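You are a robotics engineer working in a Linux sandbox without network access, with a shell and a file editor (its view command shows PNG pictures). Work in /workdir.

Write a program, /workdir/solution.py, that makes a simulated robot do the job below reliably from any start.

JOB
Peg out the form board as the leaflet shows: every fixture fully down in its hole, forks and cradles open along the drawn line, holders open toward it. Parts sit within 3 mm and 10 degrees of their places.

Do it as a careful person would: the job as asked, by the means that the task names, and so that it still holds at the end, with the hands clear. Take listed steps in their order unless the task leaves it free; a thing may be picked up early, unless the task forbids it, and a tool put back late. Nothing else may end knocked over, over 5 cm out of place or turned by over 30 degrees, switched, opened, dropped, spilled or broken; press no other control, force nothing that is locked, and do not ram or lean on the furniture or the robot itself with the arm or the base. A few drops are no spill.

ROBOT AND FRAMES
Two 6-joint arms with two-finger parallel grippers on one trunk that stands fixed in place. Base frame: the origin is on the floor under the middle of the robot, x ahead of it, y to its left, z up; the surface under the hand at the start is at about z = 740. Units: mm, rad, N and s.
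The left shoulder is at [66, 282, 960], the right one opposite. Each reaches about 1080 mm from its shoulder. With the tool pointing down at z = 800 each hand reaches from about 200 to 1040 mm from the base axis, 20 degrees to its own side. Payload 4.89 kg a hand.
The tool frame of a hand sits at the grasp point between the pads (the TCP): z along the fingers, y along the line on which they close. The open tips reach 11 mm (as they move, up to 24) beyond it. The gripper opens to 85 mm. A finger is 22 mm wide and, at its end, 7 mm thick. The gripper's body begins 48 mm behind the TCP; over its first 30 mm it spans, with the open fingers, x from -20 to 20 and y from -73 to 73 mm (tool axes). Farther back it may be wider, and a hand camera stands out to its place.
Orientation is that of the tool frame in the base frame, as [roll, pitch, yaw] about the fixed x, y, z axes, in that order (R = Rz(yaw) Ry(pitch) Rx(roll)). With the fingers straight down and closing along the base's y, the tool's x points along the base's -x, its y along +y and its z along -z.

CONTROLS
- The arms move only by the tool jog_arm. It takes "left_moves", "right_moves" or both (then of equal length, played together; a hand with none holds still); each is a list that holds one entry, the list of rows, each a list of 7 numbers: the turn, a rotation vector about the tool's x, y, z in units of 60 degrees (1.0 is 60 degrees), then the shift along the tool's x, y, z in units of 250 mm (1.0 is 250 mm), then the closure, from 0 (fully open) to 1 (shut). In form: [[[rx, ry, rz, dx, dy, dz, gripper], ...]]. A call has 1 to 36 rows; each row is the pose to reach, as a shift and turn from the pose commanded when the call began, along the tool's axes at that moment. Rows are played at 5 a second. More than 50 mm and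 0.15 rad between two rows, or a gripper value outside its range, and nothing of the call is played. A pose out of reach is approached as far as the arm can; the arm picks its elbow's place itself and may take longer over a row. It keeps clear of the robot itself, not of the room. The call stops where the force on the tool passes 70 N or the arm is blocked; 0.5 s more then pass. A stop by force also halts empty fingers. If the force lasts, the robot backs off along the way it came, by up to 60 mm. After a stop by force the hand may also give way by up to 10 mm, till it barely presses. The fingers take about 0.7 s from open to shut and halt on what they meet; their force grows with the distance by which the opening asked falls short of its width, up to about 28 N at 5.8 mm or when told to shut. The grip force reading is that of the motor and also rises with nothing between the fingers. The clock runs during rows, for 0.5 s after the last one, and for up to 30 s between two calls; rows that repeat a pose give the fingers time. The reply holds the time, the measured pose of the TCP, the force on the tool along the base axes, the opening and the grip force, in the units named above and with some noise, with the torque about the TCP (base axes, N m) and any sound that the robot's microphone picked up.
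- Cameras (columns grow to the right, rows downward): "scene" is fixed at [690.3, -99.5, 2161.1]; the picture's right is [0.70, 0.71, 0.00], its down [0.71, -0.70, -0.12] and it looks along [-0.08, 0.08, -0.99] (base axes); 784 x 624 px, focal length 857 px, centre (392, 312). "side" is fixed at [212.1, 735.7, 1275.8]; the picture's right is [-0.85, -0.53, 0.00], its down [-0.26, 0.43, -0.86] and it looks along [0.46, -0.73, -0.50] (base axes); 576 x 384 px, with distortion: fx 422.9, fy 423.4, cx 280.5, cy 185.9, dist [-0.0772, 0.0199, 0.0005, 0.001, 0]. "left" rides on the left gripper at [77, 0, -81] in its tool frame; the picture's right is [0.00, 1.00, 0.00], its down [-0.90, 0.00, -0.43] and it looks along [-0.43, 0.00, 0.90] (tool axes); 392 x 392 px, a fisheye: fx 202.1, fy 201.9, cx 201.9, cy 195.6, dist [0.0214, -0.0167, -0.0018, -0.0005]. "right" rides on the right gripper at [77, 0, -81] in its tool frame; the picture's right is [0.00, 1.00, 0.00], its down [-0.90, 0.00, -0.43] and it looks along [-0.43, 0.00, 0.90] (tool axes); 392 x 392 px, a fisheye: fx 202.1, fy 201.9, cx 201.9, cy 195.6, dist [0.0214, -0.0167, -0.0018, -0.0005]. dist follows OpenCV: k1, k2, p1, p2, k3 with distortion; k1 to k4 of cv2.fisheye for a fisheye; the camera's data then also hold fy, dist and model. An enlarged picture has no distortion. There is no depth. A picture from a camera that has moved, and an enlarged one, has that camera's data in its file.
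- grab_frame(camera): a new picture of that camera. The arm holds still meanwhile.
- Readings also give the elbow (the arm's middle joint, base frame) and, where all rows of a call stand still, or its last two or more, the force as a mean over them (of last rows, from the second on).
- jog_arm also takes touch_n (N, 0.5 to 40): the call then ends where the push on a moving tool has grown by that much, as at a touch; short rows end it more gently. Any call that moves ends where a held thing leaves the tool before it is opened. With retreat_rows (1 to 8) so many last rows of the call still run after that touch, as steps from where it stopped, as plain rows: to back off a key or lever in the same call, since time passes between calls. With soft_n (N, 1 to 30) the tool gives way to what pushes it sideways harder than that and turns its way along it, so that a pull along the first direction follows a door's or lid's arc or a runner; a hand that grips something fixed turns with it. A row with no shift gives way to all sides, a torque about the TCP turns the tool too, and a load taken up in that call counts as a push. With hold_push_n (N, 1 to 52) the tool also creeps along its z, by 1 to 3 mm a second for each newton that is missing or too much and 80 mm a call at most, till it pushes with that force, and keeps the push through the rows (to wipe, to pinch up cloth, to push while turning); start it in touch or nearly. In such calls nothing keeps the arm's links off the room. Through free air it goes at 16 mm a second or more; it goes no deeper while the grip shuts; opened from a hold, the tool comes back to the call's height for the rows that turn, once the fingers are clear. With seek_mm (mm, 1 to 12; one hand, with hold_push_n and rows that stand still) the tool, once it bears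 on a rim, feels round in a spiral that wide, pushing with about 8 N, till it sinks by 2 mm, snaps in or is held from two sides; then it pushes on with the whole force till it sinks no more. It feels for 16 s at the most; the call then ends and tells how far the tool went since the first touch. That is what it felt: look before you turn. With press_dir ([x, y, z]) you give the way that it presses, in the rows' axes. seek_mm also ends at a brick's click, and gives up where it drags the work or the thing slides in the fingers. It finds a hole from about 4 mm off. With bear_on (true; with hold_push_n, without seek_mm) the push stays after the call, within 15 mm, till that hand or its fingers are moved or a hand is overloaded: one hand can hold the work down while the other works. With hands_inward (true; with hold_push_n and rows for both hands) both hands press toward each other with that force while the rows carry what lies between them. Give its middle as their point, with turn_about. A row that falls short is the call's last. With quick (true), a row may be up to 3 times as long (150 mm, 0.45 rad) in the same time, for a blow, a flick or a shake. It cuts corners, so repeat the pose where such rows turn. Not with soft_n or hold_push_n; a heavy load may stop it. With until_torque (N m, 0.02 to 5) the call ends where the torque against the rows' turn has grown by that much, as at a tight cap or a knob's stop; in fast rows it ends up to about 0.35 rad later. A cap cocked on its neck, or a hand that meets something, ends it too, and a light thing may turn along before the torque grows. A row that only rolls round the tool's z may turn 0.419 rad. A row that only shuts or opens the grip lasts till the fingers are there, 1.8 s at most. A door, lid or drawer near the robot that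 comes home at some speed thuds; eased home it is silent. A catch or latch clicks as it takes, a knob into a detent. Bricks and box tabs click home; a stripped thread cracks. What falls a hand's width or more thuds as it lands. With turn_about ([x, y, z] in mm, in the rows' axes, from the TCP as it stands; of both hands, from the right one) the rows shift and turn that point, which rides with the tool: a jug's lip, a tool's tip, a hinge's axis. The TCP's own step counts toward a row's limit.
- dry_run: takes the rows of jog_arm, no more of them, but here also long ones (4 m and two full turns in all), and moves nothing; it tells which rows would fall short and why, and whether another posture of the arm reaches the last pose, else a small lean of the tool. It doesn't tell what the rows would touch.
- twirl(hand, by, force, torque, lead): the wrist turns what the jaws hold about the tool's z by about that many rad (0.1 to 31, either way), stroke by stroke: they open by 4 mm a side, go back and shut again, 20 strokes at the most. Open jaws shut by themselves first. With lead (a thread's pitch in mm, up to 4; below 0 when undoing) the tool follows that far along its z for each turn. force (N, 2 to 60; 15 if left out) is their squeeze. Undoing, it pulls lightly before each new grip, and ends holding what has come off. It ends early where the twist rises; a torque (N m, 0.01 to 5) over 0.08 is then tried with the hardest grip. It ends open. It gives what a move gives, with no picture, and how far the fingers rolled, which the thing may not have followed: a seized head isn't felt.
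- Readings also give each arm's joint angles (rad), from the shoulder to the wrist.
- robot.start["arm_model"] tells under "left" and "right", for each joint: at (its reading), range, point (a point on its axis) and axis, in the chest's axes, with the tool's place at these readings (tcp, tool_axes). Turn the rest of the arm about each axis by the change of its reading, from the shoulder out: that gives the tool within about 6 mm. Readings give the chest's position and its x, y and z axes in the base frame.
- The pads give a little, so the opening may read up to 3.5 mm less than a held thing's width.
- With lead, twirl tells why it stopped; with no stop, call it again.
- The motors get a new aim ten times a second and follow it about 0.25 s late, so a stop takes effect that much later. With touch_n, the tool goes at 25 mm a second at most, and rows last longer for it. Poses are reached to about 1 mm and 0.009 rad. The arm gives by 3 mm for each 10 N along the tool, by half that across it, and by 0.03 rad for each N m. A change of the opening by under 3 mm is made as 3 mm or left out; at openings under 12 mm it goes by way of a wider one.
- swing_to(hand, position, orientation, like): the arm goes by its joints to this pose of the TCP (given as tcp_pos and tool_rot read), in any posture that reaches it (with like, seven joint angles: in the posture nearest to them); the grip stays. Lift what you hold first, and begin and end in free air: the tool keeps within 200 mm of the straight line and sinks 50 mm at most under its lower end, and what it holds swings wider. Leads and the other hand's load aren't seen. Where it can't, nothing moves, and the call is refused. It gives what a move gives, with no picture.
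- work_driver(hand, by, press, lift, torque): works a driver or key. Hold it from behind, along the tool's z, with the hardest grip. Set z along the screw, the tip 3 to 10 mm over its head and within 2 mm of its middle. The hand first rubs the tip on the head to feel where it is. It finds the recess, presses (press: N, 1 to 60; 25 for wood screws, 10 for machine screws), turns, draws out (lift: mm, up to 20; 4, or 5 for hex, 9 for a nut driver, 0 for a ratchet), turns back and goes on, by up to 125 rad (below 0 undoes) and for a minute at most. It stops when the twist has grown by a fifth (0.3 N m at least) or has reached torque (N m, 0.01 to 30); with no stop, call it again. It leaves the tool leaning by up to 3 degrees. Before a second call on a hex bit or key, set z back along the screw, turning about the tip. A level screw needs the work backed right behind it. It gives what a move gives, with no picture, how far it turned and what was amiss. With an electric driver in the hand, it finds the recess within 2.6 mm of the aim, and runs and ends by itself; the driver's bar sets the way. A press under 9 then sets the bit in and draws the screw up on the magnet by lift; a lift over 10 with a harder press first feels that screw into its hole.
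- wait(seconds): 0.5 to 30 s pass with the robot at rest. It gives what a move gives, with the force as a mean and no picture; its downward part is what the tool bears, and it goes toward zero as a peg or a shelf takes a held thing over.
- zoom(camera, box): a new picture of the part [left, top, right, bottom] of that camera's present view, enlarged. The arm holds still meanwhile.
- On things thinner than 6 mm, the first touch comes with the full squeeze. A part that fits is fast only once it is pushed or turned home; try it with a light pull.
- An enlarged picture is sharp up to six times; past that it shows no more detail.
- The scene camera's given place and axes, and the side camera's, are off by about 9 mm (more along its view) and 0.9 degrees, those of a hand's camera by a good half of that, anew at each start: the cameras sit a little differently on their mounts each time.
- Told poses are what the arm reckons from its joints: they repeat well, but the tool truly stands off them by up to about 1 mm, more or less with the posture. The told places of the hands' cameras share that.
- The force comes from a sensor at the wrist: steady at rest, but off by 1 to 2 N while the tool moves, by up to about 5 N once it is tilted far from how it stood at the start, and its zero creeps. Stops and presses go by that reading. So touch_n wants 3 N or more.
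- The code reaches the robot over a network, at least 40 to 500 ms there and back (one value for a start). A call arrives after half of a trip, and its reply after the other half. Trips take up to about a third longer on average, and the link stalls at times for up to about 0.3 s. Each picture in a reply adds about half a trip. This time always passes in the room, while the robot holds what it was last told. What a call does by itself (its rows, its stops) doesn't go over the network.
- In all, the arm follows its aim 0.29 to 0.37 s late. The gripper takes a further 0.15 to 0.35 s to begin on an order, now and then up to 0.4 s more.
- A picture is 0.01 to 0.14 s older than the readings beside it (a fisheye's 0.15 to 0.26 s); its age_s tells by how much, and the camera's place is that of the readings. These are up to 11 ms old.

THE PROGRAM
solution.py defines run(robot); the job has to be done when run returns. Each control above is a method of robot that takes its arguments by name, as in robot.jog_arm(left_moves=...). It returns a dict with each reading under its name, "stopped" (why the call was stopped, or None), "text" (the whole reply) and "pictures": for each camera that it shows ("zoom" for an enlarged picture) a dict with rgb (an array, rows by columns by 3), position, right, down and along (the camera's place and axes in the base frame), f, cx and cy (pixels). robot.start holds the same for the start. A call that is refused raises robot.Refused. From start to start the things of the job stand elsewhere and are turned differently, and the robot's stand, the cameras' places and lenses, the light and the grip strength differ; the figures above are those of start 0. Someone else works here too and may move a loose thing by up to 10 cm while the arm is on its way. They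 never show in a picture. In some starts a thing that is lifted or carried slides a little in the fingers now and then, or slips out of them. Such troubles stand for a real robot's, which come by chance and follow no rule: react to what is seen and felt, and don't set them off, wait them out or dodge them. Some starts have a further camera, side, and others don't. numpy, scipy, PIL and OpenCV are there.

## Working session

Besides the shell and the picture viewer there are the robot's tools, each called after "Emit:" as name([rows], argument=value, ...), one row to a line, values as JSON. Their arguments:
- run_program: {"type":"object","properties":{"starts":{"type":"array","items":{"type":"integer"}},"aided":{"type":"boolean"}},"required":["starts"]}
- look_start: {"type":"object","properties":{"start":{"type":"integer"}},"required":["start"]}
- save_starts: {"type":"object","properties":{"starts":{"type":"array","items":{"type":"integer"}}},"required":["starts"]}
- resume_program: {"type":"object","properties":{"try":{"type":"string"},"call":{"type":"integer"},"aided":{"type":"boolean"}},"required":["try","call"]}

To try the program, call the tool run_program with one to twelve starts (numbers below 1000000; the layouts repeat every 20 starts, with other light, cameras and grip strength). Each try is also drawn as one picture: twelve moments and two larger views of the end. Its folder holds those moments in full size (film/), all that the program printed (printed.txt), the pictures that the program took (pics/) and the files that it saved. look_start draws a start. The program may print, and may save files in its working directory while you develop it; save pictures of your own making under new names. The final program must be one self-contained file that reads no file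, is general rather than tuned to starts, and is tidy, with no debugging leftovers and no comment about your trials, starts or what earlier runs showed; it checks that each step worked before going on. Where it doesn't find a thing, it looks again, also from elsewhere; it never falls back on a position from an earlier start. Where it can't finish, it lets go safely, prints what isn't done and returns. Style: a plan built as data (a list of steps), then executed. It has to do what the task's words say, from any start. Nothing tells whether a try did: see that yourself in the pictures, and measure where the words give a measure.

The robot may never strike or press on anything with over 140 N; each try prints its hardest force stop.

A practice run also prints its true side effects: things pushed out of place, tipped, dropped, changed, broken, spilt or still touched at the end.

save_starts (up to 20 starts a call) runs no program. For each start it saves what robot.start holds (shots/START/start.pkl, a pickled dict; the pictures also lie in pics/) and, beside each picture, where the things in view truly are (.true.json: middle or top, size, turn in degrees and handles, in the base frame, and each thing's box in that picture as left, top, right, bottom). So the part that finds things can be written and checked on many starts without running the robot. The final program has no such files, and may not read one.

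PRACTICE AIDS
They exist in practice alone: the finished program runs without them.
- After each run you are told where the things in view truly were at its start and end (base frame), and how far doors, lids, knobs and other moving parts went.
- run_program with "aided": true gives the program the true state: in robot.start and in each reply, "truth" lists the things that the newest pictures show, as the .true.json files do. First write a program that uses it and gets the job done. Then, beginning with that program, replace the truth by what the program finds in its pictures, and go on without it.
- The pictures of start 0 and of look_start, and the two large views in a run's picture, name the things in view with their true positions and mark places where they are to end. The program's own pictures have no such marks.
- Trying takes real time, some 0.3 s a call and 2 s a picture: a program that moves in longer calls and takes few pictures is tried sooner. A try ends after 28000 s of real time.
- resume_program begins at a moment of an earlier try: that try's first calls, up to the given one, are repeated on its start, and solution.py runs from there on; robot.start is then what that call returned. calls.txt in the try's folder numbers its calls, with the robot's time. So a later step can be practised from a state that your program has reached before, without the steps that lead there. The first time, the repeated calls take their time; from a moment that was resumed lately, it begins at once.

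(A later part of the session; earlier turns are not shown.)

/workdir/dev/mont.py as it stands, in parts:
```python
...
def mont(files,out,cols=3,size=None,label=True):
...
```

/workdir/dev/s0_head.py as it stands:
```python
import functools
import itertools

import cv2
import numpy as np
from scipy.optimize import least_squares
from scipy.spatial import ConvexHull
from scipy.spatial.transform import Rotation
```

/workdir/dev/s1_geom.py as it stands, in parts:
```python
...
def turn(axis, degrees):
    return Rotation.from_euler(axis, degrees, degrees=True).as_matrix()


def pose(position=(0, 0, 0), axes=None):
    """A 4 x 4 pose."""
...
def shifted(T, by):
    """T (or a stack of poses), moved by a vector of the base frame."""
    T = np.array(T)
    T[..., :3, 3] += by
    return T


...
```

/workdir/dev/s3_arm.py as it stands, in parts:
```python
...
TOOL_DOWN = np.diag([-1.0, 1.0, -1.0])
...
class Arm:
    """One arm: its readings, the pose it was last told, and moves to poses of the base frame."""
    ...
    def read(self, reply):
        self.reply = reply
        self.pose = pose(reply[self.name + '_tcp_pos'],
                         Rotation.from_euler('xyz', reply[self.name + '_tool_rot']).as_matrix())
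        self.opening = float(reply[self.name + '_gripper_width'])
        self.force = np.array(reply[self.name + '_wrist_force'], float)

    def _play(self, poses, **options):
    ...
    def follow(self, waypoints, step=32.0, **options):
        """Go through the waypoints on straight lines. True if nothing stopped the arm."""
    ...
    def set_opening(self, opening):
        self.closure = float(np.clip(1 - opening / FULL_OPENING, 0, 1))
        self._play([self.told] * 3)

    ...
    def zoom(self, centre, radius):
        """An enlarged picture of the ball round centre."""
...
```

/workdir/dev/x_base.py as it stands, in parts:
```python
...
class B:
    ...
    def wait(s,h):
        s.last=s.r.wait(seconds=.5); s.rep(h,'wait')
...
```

```bash
cd /workdir; cat dev/s2_view.py dev/s3_arm.py
```

```text
# ------------------------------------------------------------------ pictures

def picture_axes(picture):
    u, _, v = np.linalg.svd(np.array([picture['right'], picture['down'], picture['along']], float).T)
    return u @ v


def ramp(value, low, high):
    return np.clip((value - low) / (high - low), 0, 1)


def sample(image, at):
    """Values of an image at (..., 2) pixel places."""
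    return cv2.remap(image, np.ascontiguousarray(at, np.float32), None, cv2.INTER_LINEAR,
                     borderMode=cv2.BORDER_REPLICATE)


class View:
    """A picture without distortion and the place of its camera."""

    def __init__(self, picture, camera, tool=None, opening=None):
        self.rgb = np.asarray(picture['rgb'], np.uint8)
        self.f = float(picture['f'])
        self.centre = np.array([picture['cx'], picture['cy']], float) - 0.5
        self.size = np.array(self.rgb.shape[1::-1])
        self.camera, self.tool = camera, tool
        self.cache = {}
        self.free = np.ones(self.rgb.shape[:2], np.uint8)
        if tool is not None:
            for frame, half in finger_boxes(opening) + body_boxes(opening)[:2] + [box((-30, 30), (-40, 40), (-95, -70))]:
                self.paint(self.free, apply(tool @ frame, block(*[(-h - 1.5, h + 1.5) for h in half])), 0)

    @property
    def eye(self):
        return self.camera[:3, 3]

    def project(self, points):
        local = (points - self.eye) @ self.camera[:3, :3]
        return local[..., :2] / np.maximum(local[..., 2:], 1.0) * self.f + self.centre

    def on_level(self, pixel, z):
        """Where the ray of a pixel meets the level z."""
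        ray = self.camera[:3, :3] @ np.append((np.asarray(pixel) - self.centre) / self.f, 1)
        return self.eye + ray * (z - self.eye[2]) / min(ray[2], -1e-3)

    def scale(self, point):
        """Pixels to the millimetre at a point."""
        return self.f / max((point - self.eye) @ self.camera[:3, 2], 1.0)

    def shows(self, pixels, border=2):
        """Which pixel places lie in the picture and clear of the hand."""
        inside = np.all((pixels >= border) & (pixels <= self.size - 1 - border), axis=-1)
        at = np.clip(np.round(pixels), 0, self.size - 1).astype(int)
        return inside & (self.free[at[..., 1], at[..., 0]] > 0)

    def paint(self, image, points, value=1):
        """Fill the outline of a convex thing."""
        outline = cv2.convexHull(np.clip(np.round(self.project(points) * 8), -2e5, 2e5).astype(np.int32))
        cv2.fillConvexPoly(image, outline, value, shift=3)

    def outline(self, solid, T, pieces=slice(None)):
        image = np.zeros(self.free.shape, np.uint8)
        for piece in solid.pieces[pieces]:
            self.paint(image, apply(T, piece))
        return image

    def flat(self, image, T, x, y):
        """The image on a grid in the plane of T, and where that is seen."""
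        at = self.project(apply(T, np.stack([*np.meshgrid(x, y, indexing='ij'), np.zeros((len(x), len(y)))], -1)))
        return sample(image, at), self.shows(at)

    def _cached(self, key, make):
        if key not in self.cache:
            self.cache[key] = make()
        return self.cache[key]

    def shades(self, blur):
        """The blurred logarithm of the colours, in which edges are sought."""
        blur = 0.7 * 1.5 ** round(np.log(max(blur, 0.7) / 0.7) / np.log(1.5))
        return self._cached(('shades', blur), lambda: np.log(
            cv2.GaussianBlur(self.rgb.astype(np.float32), (0, 0), blur) + 25)), blur

    def grain(self, blur):
        """How steep the shades are on plain surfaces."""
        shades, blur = self.shades(blur)
        return self._cached(('grain', blur), lambda: float(np.median(
            np.linalg.norm(np.diff(shades[::3], axis=1), axis=2))))

    def tint(self, colour):
        """How surely each pixel has the colour, from 0 to 1."""
        return self._cached(colour, lambda: self._tint(colour).astype(np.float32))

    def _tint(self, colour):
        rgb = cv2.GaussianBlur(self.rgb.astype(np.float32), (0, 0), 0.8)
        hue, saturation, value = cv2.split(cv2.cvtColor(rgb, cv2.COLOR_RGB2HSV))
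        if colour in HUES:
            middle, width = HUES[colour]
            off = np.abs((hue - middle + 180) % 360 - 180)
            return ramp(off, width + 3, width - 3) * ramp(saturation, 0.40, 0.54) * ramp(value, 15, 30)
        return ramp(rgb.mean(2) / np.median(rgb.mean(2)), 0.85, 0.7) * ramp(saturation, 0.5, 0.35)


def find_holes(view, plate, places, reach):
    """The indices and pixel places of those holes of a plate that are plainly seen."""
    step, side = 0.25, round(HOLE / 2 / 0.25)
    axis = np.arange(-reach - 8, reach + 8 + step / 2, step)
    shades = view.shades(0.7)[0].mean(2)
    found = []
    for k in np.flatnonzero(view.shows(view.project(apply(plate, places)), border=6)):
        patch, seen = view.flat(shades, plate @ pose(places[k]), axis, axis)
        contrast = cv2.blur(patch, (2 * side + 17,) * 2) - cv2.blur(patch, (2 * side - 1,) * 2)
        a, b = np.add(np.unravel_index(np.argmax(contrast[32:-32, 32:-32]), (len(axis) - 64,) * 2), 32)
        if contrast[a, b] < 0.12 or not seen[a - 26:a + 27, b - 26:b + 27].all():
            continue
        rims = []
        for image, across, along in ((patch, a, b), (patch.T, b, a)):
            # The drawn line meets the middle of a hole's side, so the rim is taken on both sides of it.
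            for lane in (slice(along - 14, along - 8), slice(along + 9, along + 15)):
                slope = np.gradient(image[:, lane].mean(1))
                for sign in (-1, 1):
                    at = across + sign * side + np.arange(-7, 8)
                    weight = np.maximum(sign * slope[at], 0) ** 3 + 1e-12
                    rims.append(axis[at] @ weight / weight.sum())
        rims = np.reshape(rims, (2, 2, 2))
        if np.abs(np.diff(rims, axis=2) - HOLE).max() < 1.0 and np.abs(np.diff(rims, axis=1)).max() < 0.7:
            found.append((k, view.project(apply(plate, places[k] + np.append(rims.mean((1, 2)), 0)))))
    return np.array([k for k, _ in found], int), np.reshape([at for _, at in found], (-1, 2))


class EdgeFit:
    """Matches the edges of a solid to those in several pictures."""

    def __init__(self, solid, views, others=(), colour=None, held=False):
        self.solid, self.views, self.others, self.colour, self.held = solid, views, others, colour, held

    def visible(self, view, T):
        """Indices of the edge points that the view can see, and which of them are on the outline."""
        solid = self.solid
        eye = apply(inverse(T), view.eye)
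        sight = eye - solid.point
        one, two = np.sum(sight * solid.one, 1) > 0, np.sum(sight * solid.two, 1) > 0
        at = view.project(apply(T, solid.point))
        seen = np.all((at > 3) & (at < view.size - 4), axis=1) if self.held else view.shows(at, border=3)
        index = np.flatnonzero(np.where(solid.smooth, one != two, one | two) & seen)
        lifted = solid.point[index] + 0.2 * solid.outward[index]
        shown = ~solid.hides(lifted, eye)
        for other, place in self.others:
            shown &= ~other.hides(apply(inverse(place) @ T, lifted), apply(inverse(place), view.eye))
        index, lifted = index[shown], lifted[shown]
        beyond = lifted + unit(lifted - eye) * 150
        return index, (one != two)[index] & ~solid.hides(beyond, eye)

    def strengths(self, view, T, index, rim, reach):
        """For edge points: the normals in the picture, offsets along them and the edge strength at each."""
        solid = self.solid
        points = apply(T, solid.point[index])
        at = view.project(points)
        tangent = unit(view.project(points + solid.along[index] @ T[:3, :3].T) - at)
        normal = tangent[:, ::-1] * (1, -1)
        outward = view.project(points + solid.outward[index] @ T[:3, :3].T) - at
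        normal *= np.where(np.sum(normal * outward, 1) < 0, -1, 1)[:, None]
        scale = view.scale(apply(T, solid.middle))
        shades, blur = view.shades(max(0.2, reach / 5) * scale)
        stride = max(blur, 1.0) * 0.7
        count = int(np.ceil(max(reach * scale, 1.5) / stride)) + 1
        offsets = np.arange(-count, count + 1) * stride
        lines = at[:, None] + offsets[None, :, None] * normal[:, None]
        aside = tangent[:, None] * max(1.0, 0.45 * scale)
        profile = (sample(shades, lines - aside) + sample(shades, lines) + sample(shades, lines + aside)) / 3
        slope = np.sum((profile[:, 2:] - profile[:, :-2]) ** 2, axis=2) / (2 * stride) ** 2
        faint = max(2.5 * view.grain(blur), 0.045 / np.hypot(blur, 1.0))
        strength = slope / (slope + faint ** 2)
        sharp = strength * np.sqrt(slope / (slope.max(1, keepdims=True) + 1e-12))
        if self.colour in HUES:
            tint = sample(view.tint(self.colour), lines)
            drop = np.maximum(tint[:, :-2] - tint[:, 2:], 0)
            sharp = np.where((rim & (solid.owner[index] > 0))[:, None], 0.25 * sharp + np.minimum(drop * 2, 0.75), sharp)
        return points, normal, offsets[1:-1], strength, sharp, scale

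    def terms(self, view, T, index, rim, reach):
        """Rows of the least-squares problem: points, gradients, misses in mm and weights."""
        points, normal, offsets, _, sharp, scale = self.strengths(view, T, index, rim, reach)
        spread = max(reach * scale, 1.5)
        liked = sharp * np.exp(-0.5 * (offsets / (0.8 * spread)) ** 2)
        best = liked.argmax(1)
        near = np.abs(np.arange(len(offsets)) - best[:, None]) <= 1
        weight = near * sharp ** 3 + 1e-12 * near
        miss = (weight @ offsets) / weight.sum(1) / scale
        local = (points - view.eye) @ view.camera[:3, :3]
        gradient = np.column_stack([normal, -np.sum(normal * local[:, :2], 1) / local[:, 2]]) @ view.camera[:3, :3].T
        return points, gradient, miss, liked.max(1) * np.where(self.solid.seam[index], 0.15, 1.0)

    def refine(self, T, reaches, prior=None):
        """The pose near T that fits best. The prior holds spreads of shift and turn along T's axes."""
        start = T
        spread = np.array([50, 50, 50, 1, 1, 1.0]) if prior is None else np.asarray(prior, float)
        for reach in reaches:
            seen = [(view, *self.visible(view, T)) for view in self.views]
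            seen = [row for row in seen if len(row[1]) > 5]
            if not seen:
                break
            for _ in range(2):
                points, gradient, miss, weight = (np.concatenate(column) for column in zip(
                    *[self.terms(view, T, index, rim, reach) for view, index, rim in seen]))
                gradient = gradient @ T[:3, :3]
                J = np.hstack([gradient, np.cross(apply(inverse(T), points) - self.solid.middle, gradient)])
                gone = pose(-self.solid.middle) @ inverse(start) @ T @ pose(self.solid.middle)
                gone = np.append(gone[:3, 3], Rotation.from_matrix(gone[:3, :3]).as_rotvec())
                step = np.zeros(6)
                damping = np.diag([0.3, 0.3, 0.3, 60, 60, 60])
                for _ in range(4):
                    w = weight / (1 + ((miss - J @ step) / (0.15 + 0.3 * reach)) ** 2)
                    step = np.linalg.solve((J.T * w) @ J + damping + np.diag(spread ** -2),
                                           (J.T * w) @ miss - gone / spread ** 2)
                T = T @ pose(self.solid.middle) @ nudge(step) @ pose(-self.solid.middle)
        return T

    def support(self, T):
        """The evidence for a pose summed over its edges, and the share of its outline that is seen."""
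        total, rims = 0.0, [np.zeros(1)]
        for view in self.views:
            index, rim = self.visible(view, T)
            if len(index) > 5:
                _, _, offsets, strength, sharp, scale = self.strengths(view, T, index, rim, 0.9)
                hit = np.sqrt(strength * sharp)[:, np.abs(offsets) <= max(0.45 * scale, 0.8)].max(1)
                total += np.sum((hit - 0.45) * np.where(self.solid.seam[index], np.where(hit > 0.45, 0.6, 0.15), 1.0))
                rims.append(hit[rim])
        return total, float(np.mean(np.concatenate(rims)))
# ------------------------------------------------------------------ the arms

TOOL_DOWN = np.diag([-1.0, 1.0, -1.0])
CAMERA_MOUNT = pose((77, 0, -81), turn('y', -25.5) @ turn('z', 90))
FULL_OPENING = 85.3


def tip_reach(opening):
    """How far the fingertips stand beyond the TCP at an opening."""
    return np.sqrt(57.15 ** 2 - (np.asarray(opening) / 2 - 4.9) ** 2) - 32.8


def finger_boxes(opening):
    """Pads and the ribs behind them, in the tool frame."""
    tip, inner = float(tip_reach(opening)), opening / 2
    return [part for side in (-1, 1) for part in (
        box((-11, 11), (side * inner, side * (inner + 7)), (tip - 38, tip)),
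        box((-8, 8), (side * inner, side * (inner + 10.5)), (tip - 38, tip - 5)),
        box((-8, 8), (side * inner, side * (inner + 13)), (tip - 38, tip - 9)))]


def body_boxes(opening, extra=0.0):
    """Knuckles, palm and the boxes on the gripper, in the tool frame."""
    root, outer = float(tip_reach(opening)) - 38, opening / 2 + 31
    boxes = [box((-16, 16), (-outer, outer), (-48, root)),
             box((-20, 20), (-73, 73), (-92, -48)),
             box((-20, 20), (-outer - 10, outer + 10), (-48, root - 18)),
             box((-57, -25), (-18, 18), (-125, -77)),
             box((-13, 13), (-17, 17), (-17, 17), pose((80, 0, -95), turn('y', -25.5))),
             box((25, 70), (-8, 8), (-125, -95))]
    return [(frame, half + extra) for frame, half in boxes]


@functools.lru_cache(maxsize=None)
def hand_boxes(opening):
    """Frames and half sizes of the whole hand; its body is given some air."""
    boxes = finger_boxes(opening) + body_boxes(opening, extra=2.0)
    return np.array([frame for frame, _ in boxes]), np.array([half for _, half in boxes])


class Kinematics:
    """Closed-form reach of one arm with its elbow up, built from the robot's own model."""

    MOST_ROLL = 2.95

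    def __init__(self, model, chest, chest_axes):
        points = np.array(model['point']) @ chest_axes + chest
        axes = np.array(model['axis']) @ chest_axes
        across = unit(axes[1])
        in_plane = lambda v: np.linalg.norm(v - (v @ across) * across)
        wrist = points[5] + axes[5] * ((points[6] - points[5]) @ axes[5])
        self.base = np.array([points[0][0], points[0][1], points[1][2]])
        self.sideways = (wrist - self.base) @ across
        self.hand = np.linalg.norm(np.array(model['tcp']) @ chest_axes + chest - wrist)
        self.knuckle = in_plane(wrist - points[4])
        self.upper, self.lower = in_plane(points[3] - points[1]), in_plane(points[4] - points[3])

    def _plane(self, position, pointing):
        """Wrist centre, the arm plane's forward and sideways axes, and the fifth joint's axis."""
        wrist = position - self.hand * pointing
        flat = (wrist - self.base)[:, :2]
        radius = np.maximum(np.linalg.norm(flat, axis=1), abs(self.sideways) + 1)
        heading = np.arctan2(flat[:, 1], flat[:, 0]) - np.arcsin(self.sideways / radius)
        forward = np.stack([np.cos(heading), np.sin(heading), 0 * heading], 1)
        across = np.cross(UP, forward)
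        return wrist, forward, across, unit(np.cross(pointing, across))

    def roll(self, T):
        """The last joint's angle for a stack of tool poses."""
        fifth = self._plane(T[:, :3, 3], T[:, :3, 2])[3]
        return np.arctan2(np.sum(fifth * T[:, :3, 1], 1), -np.sum(fifth * T[:, :3, 0], 1))

    def line(self, A, B, step, turn_step):
        """Poses from A (left out) to B on a straight line that keeps the last joint off its ends."""
        rolls = self.roll(np.array([A, B]))
        swing = np.arccos(np.clip(A[:3, 2] @ B[:3, 2], -1, 1)) + abs(rolls[1] - rolls[0])
        count = int(max(1, np.ceil(distance(A, B) / step), np.ceil(swing / turn_step)))
        s = np.arange(1, count + 1)[:, None] / count
        position = A[:3, 3] + s * (B[:3, 3] - A[:3, 3])
        pointing = unit(A[:3, 2] + s * (B[:3, 2] - A[:3, 2]))
        fifth = self._plane(position, pointing)[3]
        roll = rolls[0] + s * (rolls[1] - rolls[0])
        x = -fifth * np.cos(roll) - np.cross(pointing, fifth) * np.sin(roll)
        T = np.tile(np.eye(4), (count, 1, 1))
        T[:, :3] = np.stack([x, np.cross(pointing, x), pointing, position], 2)
        return T

    def links(self, T):
        """For a stack of tool poses: which are in easy reach, and balls round wrist and forearm."""
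        position, pointing = T[:, :3, 3], T[:, :3, 2]
        wrist, forward, across, fifth = self._plane(position, pointing)
        knuckle = wrist - self.knuckle * fifth
        end = knuckle - self.sideways * across
        out, rise = np.sum((end - self.base) * forward, 1), end[:, 2] - self.base[2]
        span = np.hypot(out, rise)
        reached = ((span < self.upper + self.lower - 12) & (out > 250) & (np.abs(self.roll(T)) < self.MOST_ROLL)
                   & (np.abs(np.sum(pointing * across, 1)) < 0.92))
        cosine = (self.upper ** 2 + span ** 2 - self.lower ** 2) / (2 * self.upper * span)
        slope = np.arctan2(rise, out) + np.arccos(np.clip(cosine, -1, 1))
        elbow = self.base + self.upper * (np.cos(slope)[:, None] * forward + np.sin(slope)[:, None] * UP)
        balls = ([position - back * pointing for back in (115, 150, 195, 242, 265)]
                 + [knuckle + s * fifth for s in (50, 0, -20)] + [(knuckle + end) / 2]
                 + [end + s * (elbow - end) for s in (0, 0.2, 0.4, 0.7, 1)])
        return reached, np.stack(balls, 1), np.array([44, 48, 50, 54, 50, 54, 56, 52, 56, 62, 56, 56, 60, 75.0])


class Arm:
    """One arm: its readings, the pose it was last told, and moves to poses of the base frame."""

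    def __init__(self, robot, name):
        start = robot.start
        self.robot, self.name = robot, name
        self.side = 1 if name == 'left' else -1
        self.kinematics = Kinematics(start['arm_model'][name], np.array(start['chest position']),
                                     np.array(start['chest axes']))
        self.lens = start['pictures'][name]
        self.mount = CAMERA_MOUNT
        self.closure = 0.0
        self.read(start)
        self.told = self.pose

    def read(self, reply):
        self.reply = reply
        self.pose = pose(reply[self.name + '_tcp_pos'],
                         Rotation.from_euler('xyz', reply[self.name + '_tool_rot']).as_matrix())
        self.opening = float(reply[self.name + '_gripper_width'])
        self.force = np.array(reply[self.name + '_wrist_force'], float)

    def _play(self, poses, **options):
        steps = inverse(self.told) @ np.array(poses)
        rows = np.column_stack([Rotation.from_matrix(steps[:, :3, :3]).as_rotvec() / (np.pi / 3),
                                steps[:, :3, 3] / 250, np.full(len(steps), self.closure)])
        self.read(self.robot.jog_arm(**{self.name + '_moves': [rows.tolist()]}, **options))
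        stopped = self.reply['stopped']
        self.told = self.pose if stopped else poses[-1]
        return not stopped

    def follow(self, waypoints, step=32.0, **options):
        """Go through the waypoints on straight lines. True if nothing stopped the arm."""
        poses, here = [], self.told
        for there in waypoints:
            poses += list(self.kinematics.line(here, there, step, 0.09)) + [there]
            here = there
        goal, start = poses[-1], self.told
        poses.append(goal)
        for k in range(0, len(poses), 26):
            if not self._play(poses[k:k + 26], **options):
                return False
        for _ in range(3):
            if distance(self.pose, goal) < 1.2 or options:
                break
            self.read(self.robot.wait(seconds=0.5))
        arrived = distance(self.pose, goal) < 5 and angle_between(self.pose, goal) < 2
        # Taking the reading as the new reference cancels the arm's sag on the next short move.
        if distance(start, goal) > 3 and not options:
            self.told = pose(self.pose[:3, 3], self.told[:3, :3] if arrived else self.pose[:3, :3])
        return arrived

    def set_opening(self, opening):
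        self.closure = float(np.clip(1 - opening / FULL_OPENING, 0, 1))
        self._play([self.told] * 3)

    def camera(self, tool=None):
        return (self.pose if tool is None else tool) @ self.mount

    def zoom(self, centre, radius):
        """An enlarged picture of the ball round centre."""
        v = apply(inverse(self.camera()), centre)
        off_axis = np.arctan2(np.hypot(v[0], v[1]), v[2])
        middle = np.array([self.lens['cx'], self.lens['cy']]) + self.lens['f'] * off_axis * unit(v[:2])
        size = self.lens['rgb'].shape[0]
        half = float(np.clip(self.lens['f'] * np.arctan(radius / np.linalg.norm(v)), size / 12, size * 0.3))
        u, w = np.clip(middle, half, size - half)
        reply = self.robot.zoom(camera=self.name, box=[round(u - half), round(w - half), round(u + half), round(w + half)])
        picture = reply['pictures']['zoom']
        tool = pose(self.pose[:3, 3], picture_axes(picture) @ CAMERA_MOUNT[:3, :3].T)
        return View(picture, tool @ self.mount, tool, self.opening)
```

```bash
cd /workdir; cat dev/devlib.py dev/mont.py dev/x_view.py dev/t_dims.py dev/t_cal.py; ls runs runs/006_start0 shots/0
```

```text
import pickle,sys,glob,time,os
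D=os.path.dirname(os.path.abspath(__file__))
for f in ['s0_head','s1_geom','s1b_things','s2_view','s2b_world','s3_arm','s4_plan','s5_job']:
    if os.path.exists(f'{D}/{f}.py'): exec(compile(open(f'{D}/{f}.py').read(),f,'exec'))
from mont import mont
def overlay(view,solid,T,img=None,up=2,col=(255,0,255),fit=None):
    if img is None: img=cv2.resize(view.rgb[:,:,::-1],None,fx=up,fy=up,interpolation=cv2.INTER_CUBIC)
    idx,rim=(fit or EdgeFit(solid,[view])).visible(view,T)
    for p,r,s in zip(view.project(apply(T,solid.point[idx])),rim,solid.seam[idx]):
        cv2.circle(img,tuple(np.round((p+.5)*up-.5).astype(int)),1 if up>1.5 else 0,(255,255,0) if s else col if r else (255,255,255),-1)
    return img
def crop(img,view,X,half,up=2,out=300):
    c=(view.project(np.asarray(X,float))+.5)*up;h=half*view.scale(np.asarray(X,float))*up
    k=out/(2*h);return cv2.warpAffine(img,np.array([[k,0,-k*(c[0]-h)],[0,k,-k*(c[1]-h)]]),(out,out),flags=cv2.INTER_LINEAR)
import sys,cv2,numpy as np,glob
def mont(files,out,cols=3,size=None,label=True):
    ims=[cv2.imread(f) if isinstance(f,str) else f for f in files]
    if size: ims=[cv2.resize(i,(size,int(size*i.shape[0]/i.shape[1])),interpolation=cv2.INTER_CUBIC if size>i.shape[1] else cv2.INTER_AREA) for i in ims]
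    H=max(i.shape[0] for i in ims);W=max(i.shape[1] for i in ims)
    rows=(len(ims)+cols-1)//cols
    M=np.zeros((rows*H,cols*W,3),np.uint8)
    for k,i in enumerate(ims):
        r,c=divmod(k,cols); M[r*H:r*H+i.shape[0],c*W:c*W+i.shape[1]]=i
        if label and isinstance(files[k],str): cv2.putText(M,files[k].split('/')[-1][:-4],(c*W+3,r*H+13),0,.45,(0,255,255),1)
    cv2.imwrite(out,M)
if __name__=='__main__':
    mont(sys.argv[4:],sys.argv[1],int(sys.argv[2]),int(sys.argv[3]) or None)
import pickle
def picture_axes(picture):
    u, _, v = np.linalg.svd(np.array([picture['right'], picture['down'], picture['along']], float).T)
    return u @ v
PICS=[]
TAG=['']
class View:
    def __init__(s,picture,camera,tool=None,opening=None):
        PICS.append(dict(picture,tool=tool,opening=opening,tag=TAG[0]))
LOG=open('log.txt','w')
def log(*a): print(*a,file=LOG,flush=True)
def run(robot):
    c=np.array([t for t in robot.start['truth'] if t['name']=='form board'][0]['centre'])+[0,0,9]
    arms=[Arm(robot,'left'),Arm(robot,'right')]
    def go(a,T):
        ok=a.follow([T]); log(a.name,T[:3,3].round(),ok,(a.pose[:3,3]-T[:3,3]).round(1),angle_between(a.pose,T).round(2),a.reply['stopped'],a.reply['time'],a.kinematics.links(T[None])[0],a.kinematics.roll(T[None]).round(3),a.reply[a.name+'_joint angles'][6])
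    park=lambda a:pose((430,520*a.side,1020),TOOL_DOWN)
    for a in arms: go(a,park(a))
    TAG[0]='scene'; View(robot.grab_frame(camera='scene')['pictures']['scene'],None)
    for a in arms:
        s=a.side
        TAG[0]=a.name+' wide'
        go(a,pose(c+[-90,60*s,290],TOOL_DOWN)); a.zoom(c+[60,0,0],330)
        TAG[0]=a.name+' cal'
        for yaw,tilt,side,dist,dx,dy in [(0,10,0,330,-20,40),(0,-20,0,230,0,0),(0,15,25,200,-40,60),(0,15,-25,280,-40,30),(80,5,0,190,-45,40),(-80,5,0,250,-45,60),(0,5,0,180,-40,110)]:
            R=turn('z',yaw)@TOOL_DOWN@turn('y',tilt)@turn('x',side)
            X=c+[dx,dy*s,0]
            cam=X-dist*(R@turn('y',-34)@UP)
            go(a,pose(cam-R@CAMERA_MOUNT[:3,3],R)); a.zoom(X,dist*.4)
        X=c+[10,315*s,0]
        for k,(dx,dy) in enumerate([(-190,-110),(-190,110),(20,110),(-20,-20)]):
            TAG[0]=a.name+' survey%d'%k
            go(a,pose(c+[dx+77,315*s+dy*s,260 if k<3 else 300],TOOL_DOWN))
            for tx in(-95,105):
                a.zoom(X+[tx,0,0],150)
        go(a,park(a))
    pickle.dump(dict(pics=PICS,truth=robot.start['truth']),open('pics.pkl','wb'))
from devlib import *
P=pickle.load(open('../runs/005_start0/pics.pkl','rb'))
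FIX={'left':nudge([-3.39,0,.31,*np.radians([-.09,.11,-.29])]),'right':nudge([3.67,-1.98,-.16,*np.radians([-.4,-.25,.2])])}
def V(d):
    tool=pose(d['tool'][0],picture_axes(d)@CAMERA_MOUNT[:3,:3].T);return View(d,tool@CAMERA_MOUNT@FIX[d['hand']],tool,d['w'])
def ly(az,roll): return turn('z',az)@turn('y',90)@turn('z',roll)
C=[((553,-233,766),post,'orange',turn('z',155)),((498,-367,750),post,'orange',ly(183,20)),((571,-315,777),fork,'blue',turn('z',-90)),((683,-365,777),fork,'blue',turn('z',-90)),
((537,292,761),lambda:holder(10),'green',turn('z',-8)),((569,401,750),lambda:holder(10),'green',ly(103,90)),((686,386,754),lambda:holder(14),'dark',ly(89,-90)),((809,214,753),cradle,'yellow',ly(23,0)),((627,225,768),cradle,'yellow',np.eye(3)),((571,225,770),lambda:holder(14),'dark',turn('z',180))]
ims=[]
for c,mk,col,R in C:
    vs=[V(d) for d in P if d['tag']=='geo%s'%(c,)]
    S=Solid([peg()]+mk(),1.0);T=pose(np.array(c)-R@S.middle,R)
    others=[(Solid([block((400,900),(-500,500),(700,760.8))],300),np.eye(4))] if c[2]>767 else []
    f=EdgeFit(S,vs,others,col);t=time.time();T=f.refine(T,[3,2,1.2,.7]);print(c,apply(T,S.middle).round(1),np.round(f.support(T),2),'%.2f'%(time.time()-t))
    for v in (vs[1],vs[2]): ims.append(crop(overlay(v,S,T,fit=f),v,c,30,out=380))
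mont(ims,'/tmp/a.png',5)
import pickle,numpy as np,cv2
from scipy.spatial.transform import Rotation as Rot
from scipy.optimize import least_squares
P=pickle.load(open('../runs/005_start0/pics.pkl','rb'))
def told(d):
    R=np.array([d['right'],d['down'],d['along']]).T; u,s,v=np.linalg.svd(R); T=np.eye(4);T[:3,:3]=u@v;T[:3,3]=d['position'];return T
def se3(x):
    T=np.eye(4);T[:3,:3]=Rot.from_rotvec(x[3:6]).as_matrix();T[:3,3]=x[:3];return T
def proj(d,T,X,k=1,o=.5):
    c=(X-T[:3,3])@T[:3,:3]; return c[:,:2]/c[:,2:]*d['f']*k+[d['cx']-o,d['cy']-o]
if __name__=='__main__':
  print(P[0]['keys'])
  for h in('left','right'):
    M=[]
    for d in P:
        if d['hand']==h:
            p,R=d['tool'];T=np.eye(4);T[:3,:3]=R;T[:3,3]=p; m=np.linalg.inv(T)@told(d); M.append(np.r_[m[:3,3],np.degrees(Rot.from_matrix(m[:3,:3]).as_euler('xyz'))])
    print(h,np.median(M,0).round(2),np.std(M,0).round(2))
  FIX={}
  for h in('left','right'):
    V=[d for d in P if d['hand']==h and d['tag']=='cal']
    g=np.array([(r-2,c-3.5) for r in range(5) for c in range(8)])
    x=np.r_[np.zeros(6),655,-20,758,0,0,0,45,45]
    def holes(x): return (se3(x[6:12])@np.c_[g*44,np.zeros(40),np.ones(40)].T).T[:,:3]
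    for it in range(3):
        obs=[];sz=[]
        for d in V:
            T=told(d)@se3(x[:6]);H=holes(x);gray=d['rgb'].astype(np.float32).mean(2)
            for i,hh in enumerate(H):
                s=np.arange(-16,16.01,.2);X,Y=np.meshgrid(s,s,indexing='ij')
                uv=proj(d,T,hh+np.c_[X.ravel(),Y.ravel(),0*X.ravel()]).astype(np.float32).reshape(len(s),len(s),2)
                if uv.min()<-15 or uv.max()>406: continue
                pa=cv2.remap(gray,uv,None,cv2.INTER_CUBIC,borderMode=cv2.BORDER_REPLICATE)
                bg=np.percentile(pa,70)
                if bg<120: continue
                m=cv2.morphologyEx((pa<bg*.72).astype(np.uint8),cv2.MORPH_OPEN,np.ones((28,28)))
                n,l,st,ce=cv2.connectedComponentsWithStats(m)
                if n!=2 or not 1500<st[1,4]<2900: continue
                a,b=int(ce[1][1]),int(ce[1][0])
                if min(a,b)<34 or max(a,b)>len(s)-35: continue
                e=[]
                for q,c0,c1 in((pa,a,b),(pa.T,b,a)):
                    pr=np.c_[q[:,c1-19:c1-11],q[:,c1+12:c1+20]].mean(1);gr=np.gradient(pr)
                    for sg in(-1,1):
                        w=np.arange(c0+sg*23-8,c0+sg*23+9);v=np.maximum(sg*gr[w],0)**3;e.append((w*v).sum()/v.sum()*.2-16)
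                sz.append((e[1]-e[0],e[3]-e[2]))
                obs.append((d,i,proj(d,T,hh+np.array([[(e[0]+e[1])/2,(e[2]+e[3])/2,0]]))[0]))
        def res(x):
            H=holes(x);F=se3(x[:6]);return np.concatenate([proj(d,told(d)@F,H[i:i+1])[0]-u for d,i,u in obs])
        r=least_squares(res,x,loss='soft_l1',x_scale='jac');x=r.x
    print(h,len(obs),'rms',r.fun.std().round(2),'fix',x[:3].round(2),np.degrees(x[3:6]).round(2),'board',x[6:9].round(2),np.degrees(x[9:12]).round(2),x[12:].round(3),'hole',np.median(sz,0).round(2))
    e=r.fun.reshape(-1,2)
    for d in V:
        k=[o[0] is d for o in obs];print('   ',sum(k),e[k].mean(0).round(2),e[k].std(0).round(2))
    FIX[h]=se3(x[:6])
  pickle.dump(FIX,open('fix005.pkl','wb'))
runs:
002_start0
003_start0
004_start1
004_start2
004_start3
004_start4
004_start5
004_start6
004_start7
005_start0
006_start0

runs/006_start0:
calls.txt
film
film.png
log.txt
pics
pics.pkl
printed.txt
solution.py

shots/0:
pics
start.pkl
```

```bash
cd /workdir/dev; cat > /tmp/t.py <<'E'
import sys; sys.path.insert(0,'/workdir/dev')
from devlib import *
D=pickle.load(open('/workdir/runs/006_start0/pics.pkl','rb'))
print([ (p['tag'],p['rgb'].shape[0],round(p['f'])) for p in D['pics']])
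for t in D['truth']: print({k:v for k,v in t.items() if k!='box'})
mont([p['rgb'][:,:,::-1].copy() for p in D['pics'] if 'wide' in p['tag'] or 'survey' in p['tag']],'/tmp/a.png',5)
E
python3 /tmp/t.py; cat /workdir/runs/006_start0/log.txt | head -20
```

```text
[('scene', 624, 857), ('left wide', 392, 230), ('left cal', 392, 443), ('left cal', 392, 446), ('left cal', 392, 442), ('left cal', 392, 446), ('left cal', 392, 443), ('left cal', 392, 443), ('left cal', 392, 439), ('left survey0', 392, 389), ('left survey0', 392, 499), ('left survey1', 392, 390), ('left survey1', 392, 504), ('left survey2', 392, 177), ('left survey2', 392, 380), ('left survey3', 392, 280), ('left survey3', 392, 489), ('right wide', 392, 230), ('right cal', 392, 442), ('right cal', 392, 446), ('right cal', 392, 442), ('right cal', 392, 442), ('right cal', 392, 443), ('right cal', 392, 443), ('right cal', 392, 442), ('right survey0', 392, 388), ('right survey0', 392, 496), ('right survey1', 392, 394), ('right survey1', 392, 498), ('right survey2', 392, 176), ('right survey2', 392, 380), ('right survey3', 392, 282), ('right survey3', 392, 492)]
{'name': 'form board', 'centre': [655.0, -20.0, 749.0], 'size': [364.0, 230.0, 18.0], 'yaw': -90.0, 'tilt': 0, 'foot_top_z': [740.0, 758.0]}
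{'name': 'plug holder', 'centre': [537.0, 292.0, 761.0], 'size': [22.0, 20.0, 42.0], 'yaw': -8.0, 'tilt': 0, 'foot_top_z': [740.0, 782.0]}
{'name': 'plug holder', 'centre': [569.0, 401.0, 750.0], 'size': [22.0, 20.0, 42.0], 'yaw': -167.0, 'tilt': 90, 'foot_top_z': [740.0, 760.0]}
{'name': 'plug holder', 'centre': [683.0, 225.0, 770.0], 'size': [22.0, 20.0, 42.0], 'yaw': -90.0, 'tilt': 0, 'foot_top_z': [749.0, 791.0]}
{'name': 'switch holder', 'centre': [571.0, 225.0, 770.0], 'size': [22.0, 28.0, 42.0], 'yaw': -180.0, 'tilt': 0, 'foot_top_z': [749.0, 791.0]}
{'name': 'switch holder', 'centre': [686.0, 386.0, 754.0], 'size': [22.0, 28.0, 42.0], 'yaw': -1.0, 'tilt': 90, 'foot_top_z': [740.0, 768.0]}
{'name': 'switch holder', 'centre': [739.0, 275.0, 770.0], 'size': [22.0, 28.0, 42.0], 'yaw': 180.0, 'tilt': 0, 'foot_top_z': [749.0, 791.0]}
{'name': 'ferrite cradle', 'centre': [809.0, 214.0, 753.0], 'size': [26.0, 21.0, 39.0], 'yaw': 23.0, 'tilt': 90, 'foot_top_z': [740.0, 766.0]}
{'name': 'ferrite cradle', 'centre': [627.0, 225.0, 768.0], 'size': [26.0, 21.0, 39.0], 'yaw': 0.0, 'tilt': 0, 'foot_top_z': [749.0, 788.0]}
{'name': 'corner post', 'centre': [553.0, -233.0, 766.0], 'size': [20.0, 20.0, 53.0], 'yaw': 155.0, 'tilt': 0, 'foot_top_z': [740.0, 793.0]}
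{'name': 'corner post', 'centre': [498.0, -367.0, 750.0], 'size': [20.0, 20.0, 53.0], 'yaw': -87.0, 'tilt': 91, 'foot_top_z': [738.0, 761.0]}
{'name': 'corner post', 'centre': [558.0, -414.0, 750.0], 'size': [20.0, 20.0, 53.0], 'yaw': -87.0, 'tilt': 91, 'foot_top_z': [736.0, 763.0]}
{'name': 'corner post', 'centre': [717.0, -232.0, 766.0], 'size': [20.0, 20.0, 53.0], 'yaw': -119.0, 'tilt': 0, 'foot_top_z': [740.0, 793.0]}
{'name': 'routing fork', 'centre': [683.0, -365.0, 777.0], 'size': [12.0, 20.0, 56.0], 'yaw': -90.0, 'tilt': 0, 'foot_top_z': [749.0, 805.0]}
{'name': 'routing fork', 'centre': [739.0, -315.0, 777.0], 'size': [12.0, 20.0, 56.0], 'yaw': 0.0, 'tilt': 0, 'foot_top_z': [749.0, 805.0]}
{'name': 'routing fork', 'centre': [571.0, -315.0, 777.0], 'size': [12.0, 20.0, 56.0], 'yaw': -90.0, 'tilt': 0, 'foot_top_z': [749.0, 805.0]}
left [ 430.  520. 1020.] True [ 0.   0.2 -0.6] 0.38 None 3.4 [ True] [0.621] -0.621
right [ 430. -520. 1020.] True [-0.7  0.2  0. ] 0.1 None 6.6 [ True] [-0.621] -0.623
left [ 565.   40. 1048.] True [-0.5  0.3  0.3] 0.25 None 11.2 [ True] [-0.431] 0.428
left [563.  20. 966.] True [ 0.2 -0.4 -0.3] 0.31 None 13.2 [ True] [-0.428] 0.426
left [569. -20. 843.] True [0.  0.4 0.8] 0.16 None 16.2 [ True] [-0.552] 0.552
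left [601.  76. 841.] True [-0.1 -0.1 -0.3] 0.1 None 20.2 [ True] [-0.19] 0.192
left [574. -54. 911.] True [ 0.2 -0.6  0. ] 0.18 None 24.6 [ True] [-0.615] 0.618
left [606.  -2. 837.] True [ 0.4  0.3 -0.2] 0.34 None 30.1 [ True] [-1.83] 1.826
left [601.  91. 889.] True [-0.5 -0.3  0.4] 0.16 None 39.1 [ True] [1.032] -1.028
left [597.  90. 828.] True [ 0.3 -0.3 -0.4] 0.32 None 43.9 [ True] [-0.324] 0.319
left [ 542.  185. 1018.] True [-0.2  0.4  0. ] 0.34 None 46.7 [ True] [-0.201] 0.195
left [ 542.  405. 1018.] True [ 0.1  0.1 -0.3] 0.35 None 49.6 [ True] [0.25] -0.257
left [ 752.  405. 1018.] True [ 0.  -0.2  0.3] 0.34 None 52.5 [ True] [0.173] -0.178
left [ 712.  275. 1058.] True [-0.7 -0.5  0.2] 0.29 None 55.1 [ True] [-0.017] 0.021
left [ 430.  520. 1020.] True [ 0.9  0.4 -0.1] 0.15 None 59.0 [ True] [0.621] -0.618
right [ 565.  -80. 1048.] True [ 0.4  0.1 -0.2] 0.25 None 63.2 [ True] [0.371] 0.37
right [563. -60. 966.] True [-0.1 -0.2 -0.2] 0.24 None 65.2 [ True] [0.372] 0.372
right [569. -20. 843.] True [ 0.1 -0.3  0.5] 0.25 None 68.2 [ True] [0.496] 0.499
right [601. -44. 841.] True [-0.   0.6 -0.2] 0.27 None 71.4 [ True] [0.499] 0.496
right [ 574. -114.  911.] True [ 0.2 -0.5 -0.4] 0.27 None 75.6 [ True] [0.13] 0.126
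```

View /tmp/a.png

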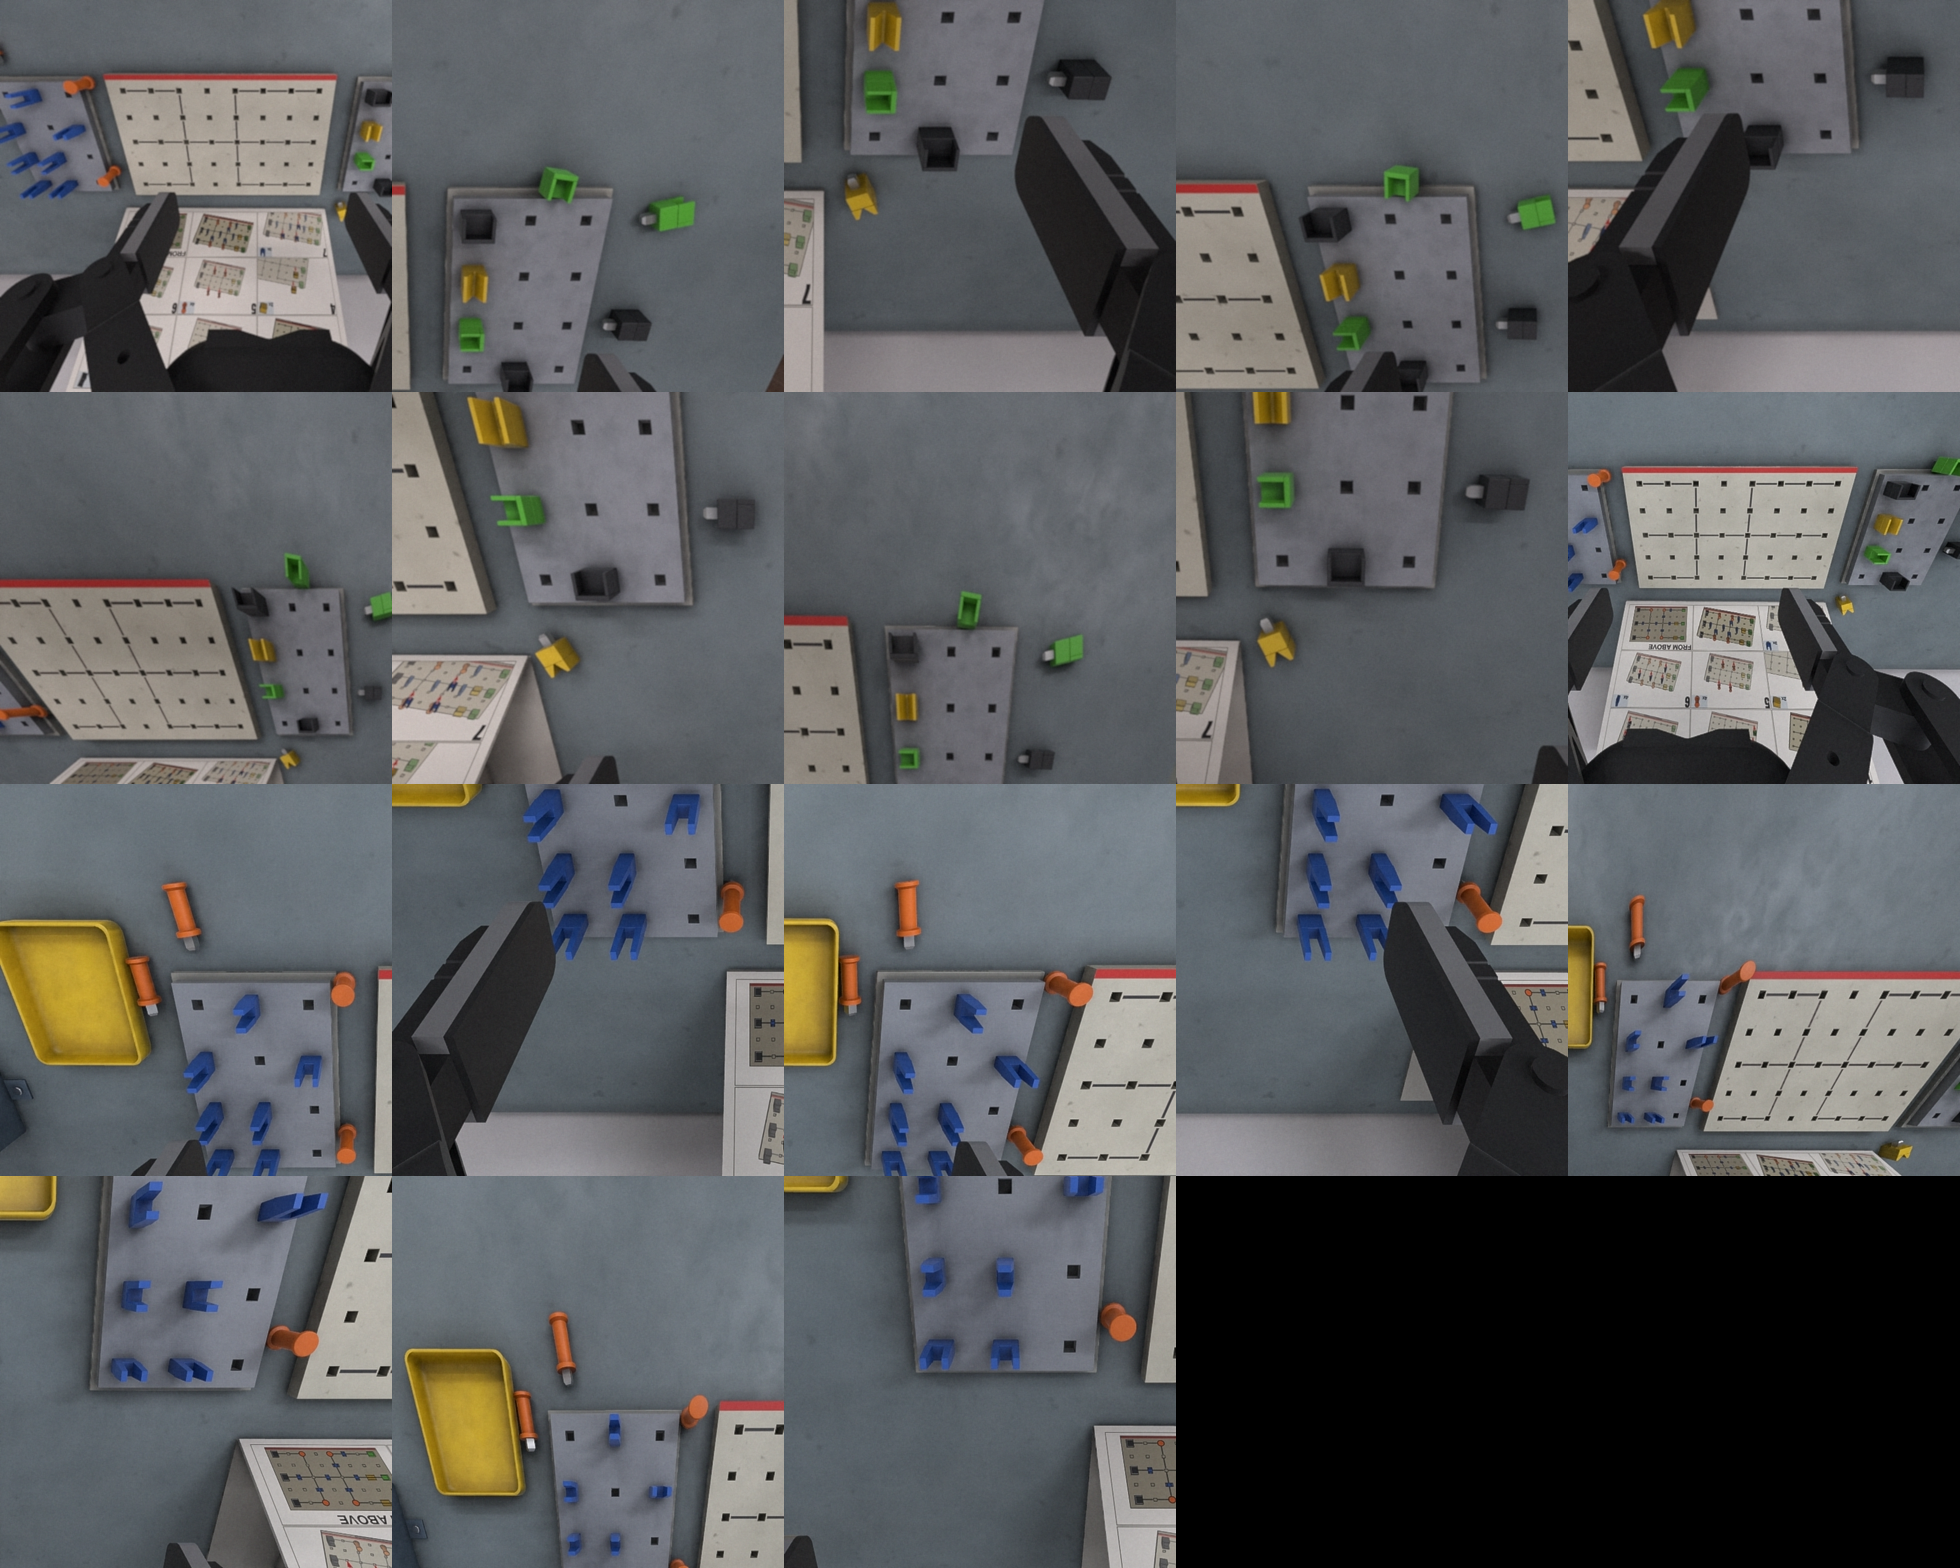

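```bash
cd /workdir/dev; cat > x_man.py <<'E'
import pickle
def picture_axes(picture):
    u, _, v = np.linalg.svd(np.array([picture['right'], picture['down'], picture['along']], float).T)
    return u @ v
PICS=[]
TAG=['']
class View:
    def __init__(s,picture,camera,tool=None,opening=None):
        PICS.append(dict(picture,tool=tool,opening=opening,tag=TAG[0]))
LOG=open('log.txt','w')
def log(*a): print(*a,file=LOG,flush=True)
def run(robot):
    c=np.array([655,-20,758.])
    arms=[Arm(robot,'left'),Arm(robot,'right')]
    def rep(a,tag,T=None):
        log(tag,'t',a.reply['time'],'p',a.pose[:3,3].round(1),'err',None if T is None else (a.pose[:3,3]-T[:3,3]).round(1),'F',a.force,'w',a.opening,'g',a.reply[a.name+'_grip_force'],'stop',a.reply['stopped'])
    def go(a,T,tag='go',**o):
        ok=a.follow([T],**o); rep(a,tag,T)
    park=lambda a:pose((430,520*a.side,1020),TOOL_DOWN)
    go(arms[1],park(arms[1]))
    a=arms[0]
    # tip reach
    a.set_opening(0); 
    T=pose(c+[-67,112,40],TOOL_DOWN); go(a,T)
    go(a,shifted(T,(0,0,-25)),'touch closed',touch_n=4); log(a.reply['text'])
    a.read(robot.wait(seconds=0.5)); rep(a,'wait')
    go(a,T)
    a.set_opening(34); go(a,shifted(T,(0,0,-25)),'touch 34',touch_n=4)
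    go(a,shifted(T,(0,0,60)))
    # pick the seated green holder; it is 22 along y (local x), 20 along x
    G=pose((683,225,761+8+22),TOOL_DOWN)
    a.set_opening(36)
    go(a,shifted(G,(0,0,50))); TAG[0]='pre'; a.zoom(G[:3,3]-[0,0,15],50)
    go(a,G); a.set_opening(0); rep(a,'closed'); TAG[0]='closed'; a.zoom(G[:3,3]-[0,0,15],50)
    go(a,shifted(G,(0,0,6)),'lift6'); go(a,shifted(G,(0,0,60)),'lift')
    TAG[0]='lifted'; a.zoom(a.pose[:3,3]-[0,0,20],50)
    H=pose(c+[0,157.5,30],TOOL_DOWN)
    go(a,shifted(H,(0,0,60)))
    for off,yaw in [((0,0),0),((1,0),0),((2,0),0),((3,0),0),((0,1.5),0),((0,-2.5),0),((0,0),6),((0,0),14)]:
        K=pose(H[:3,3]+[*off,0],turn('z',yaw)@TOOL_DOWN)
        go(a,shifted(K,(0,0,20)),'hover %s %s'%(off,yaw))
        if off==(0,0) and yaw==0: TAG[0]='hover'; a.zoom(c+[0,157.5,15],50)
        go(a,shifted(K,(0,0,-3)),' down',touch_n=8)
        a.read(robot.wait(seconds=0.5)); rep(a,' wait'); log('   ',a.reply[a.name+'_ft_torque'],a.reply[a.name+'_tool_rot'])
        TAG[0]='down %s %s'%(off,yaw); a.zoom(c+[0,157.5,15],50)
        go(a,shifted(a.told,(0,0,25)),' up')
    K=shifted(H,(3,2,0))
    go(a,shifted(K,(0,0,18)),'hover seek')
    go(a,shifted(K,(0,0,-3)),' down',touch_n=4)
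    a._play([a.told]*3,hold_push_n=12,seek_mm=5); rep(a,'seek'); log(a.reply['text'])
    TAG[0]='seek'; a.zoom(c+[0,157.5,15],50)
    a.told=a.pose
    a.set_opening(34); rep(a,'open')
    go(a,shifted(a.told,(0,0,60)),' up'); TAG[0]='after'; a.zoom(c+[0,157.5,15],50)
    pickle.dump(dict(pics=PICS,truth=robot.start['truth']),open('pics.pkl','wb'))
E
cat s0_head.py s1_geom.py s3_arm.py x_man.py > ../solution.py
```

```text
(no output)
```

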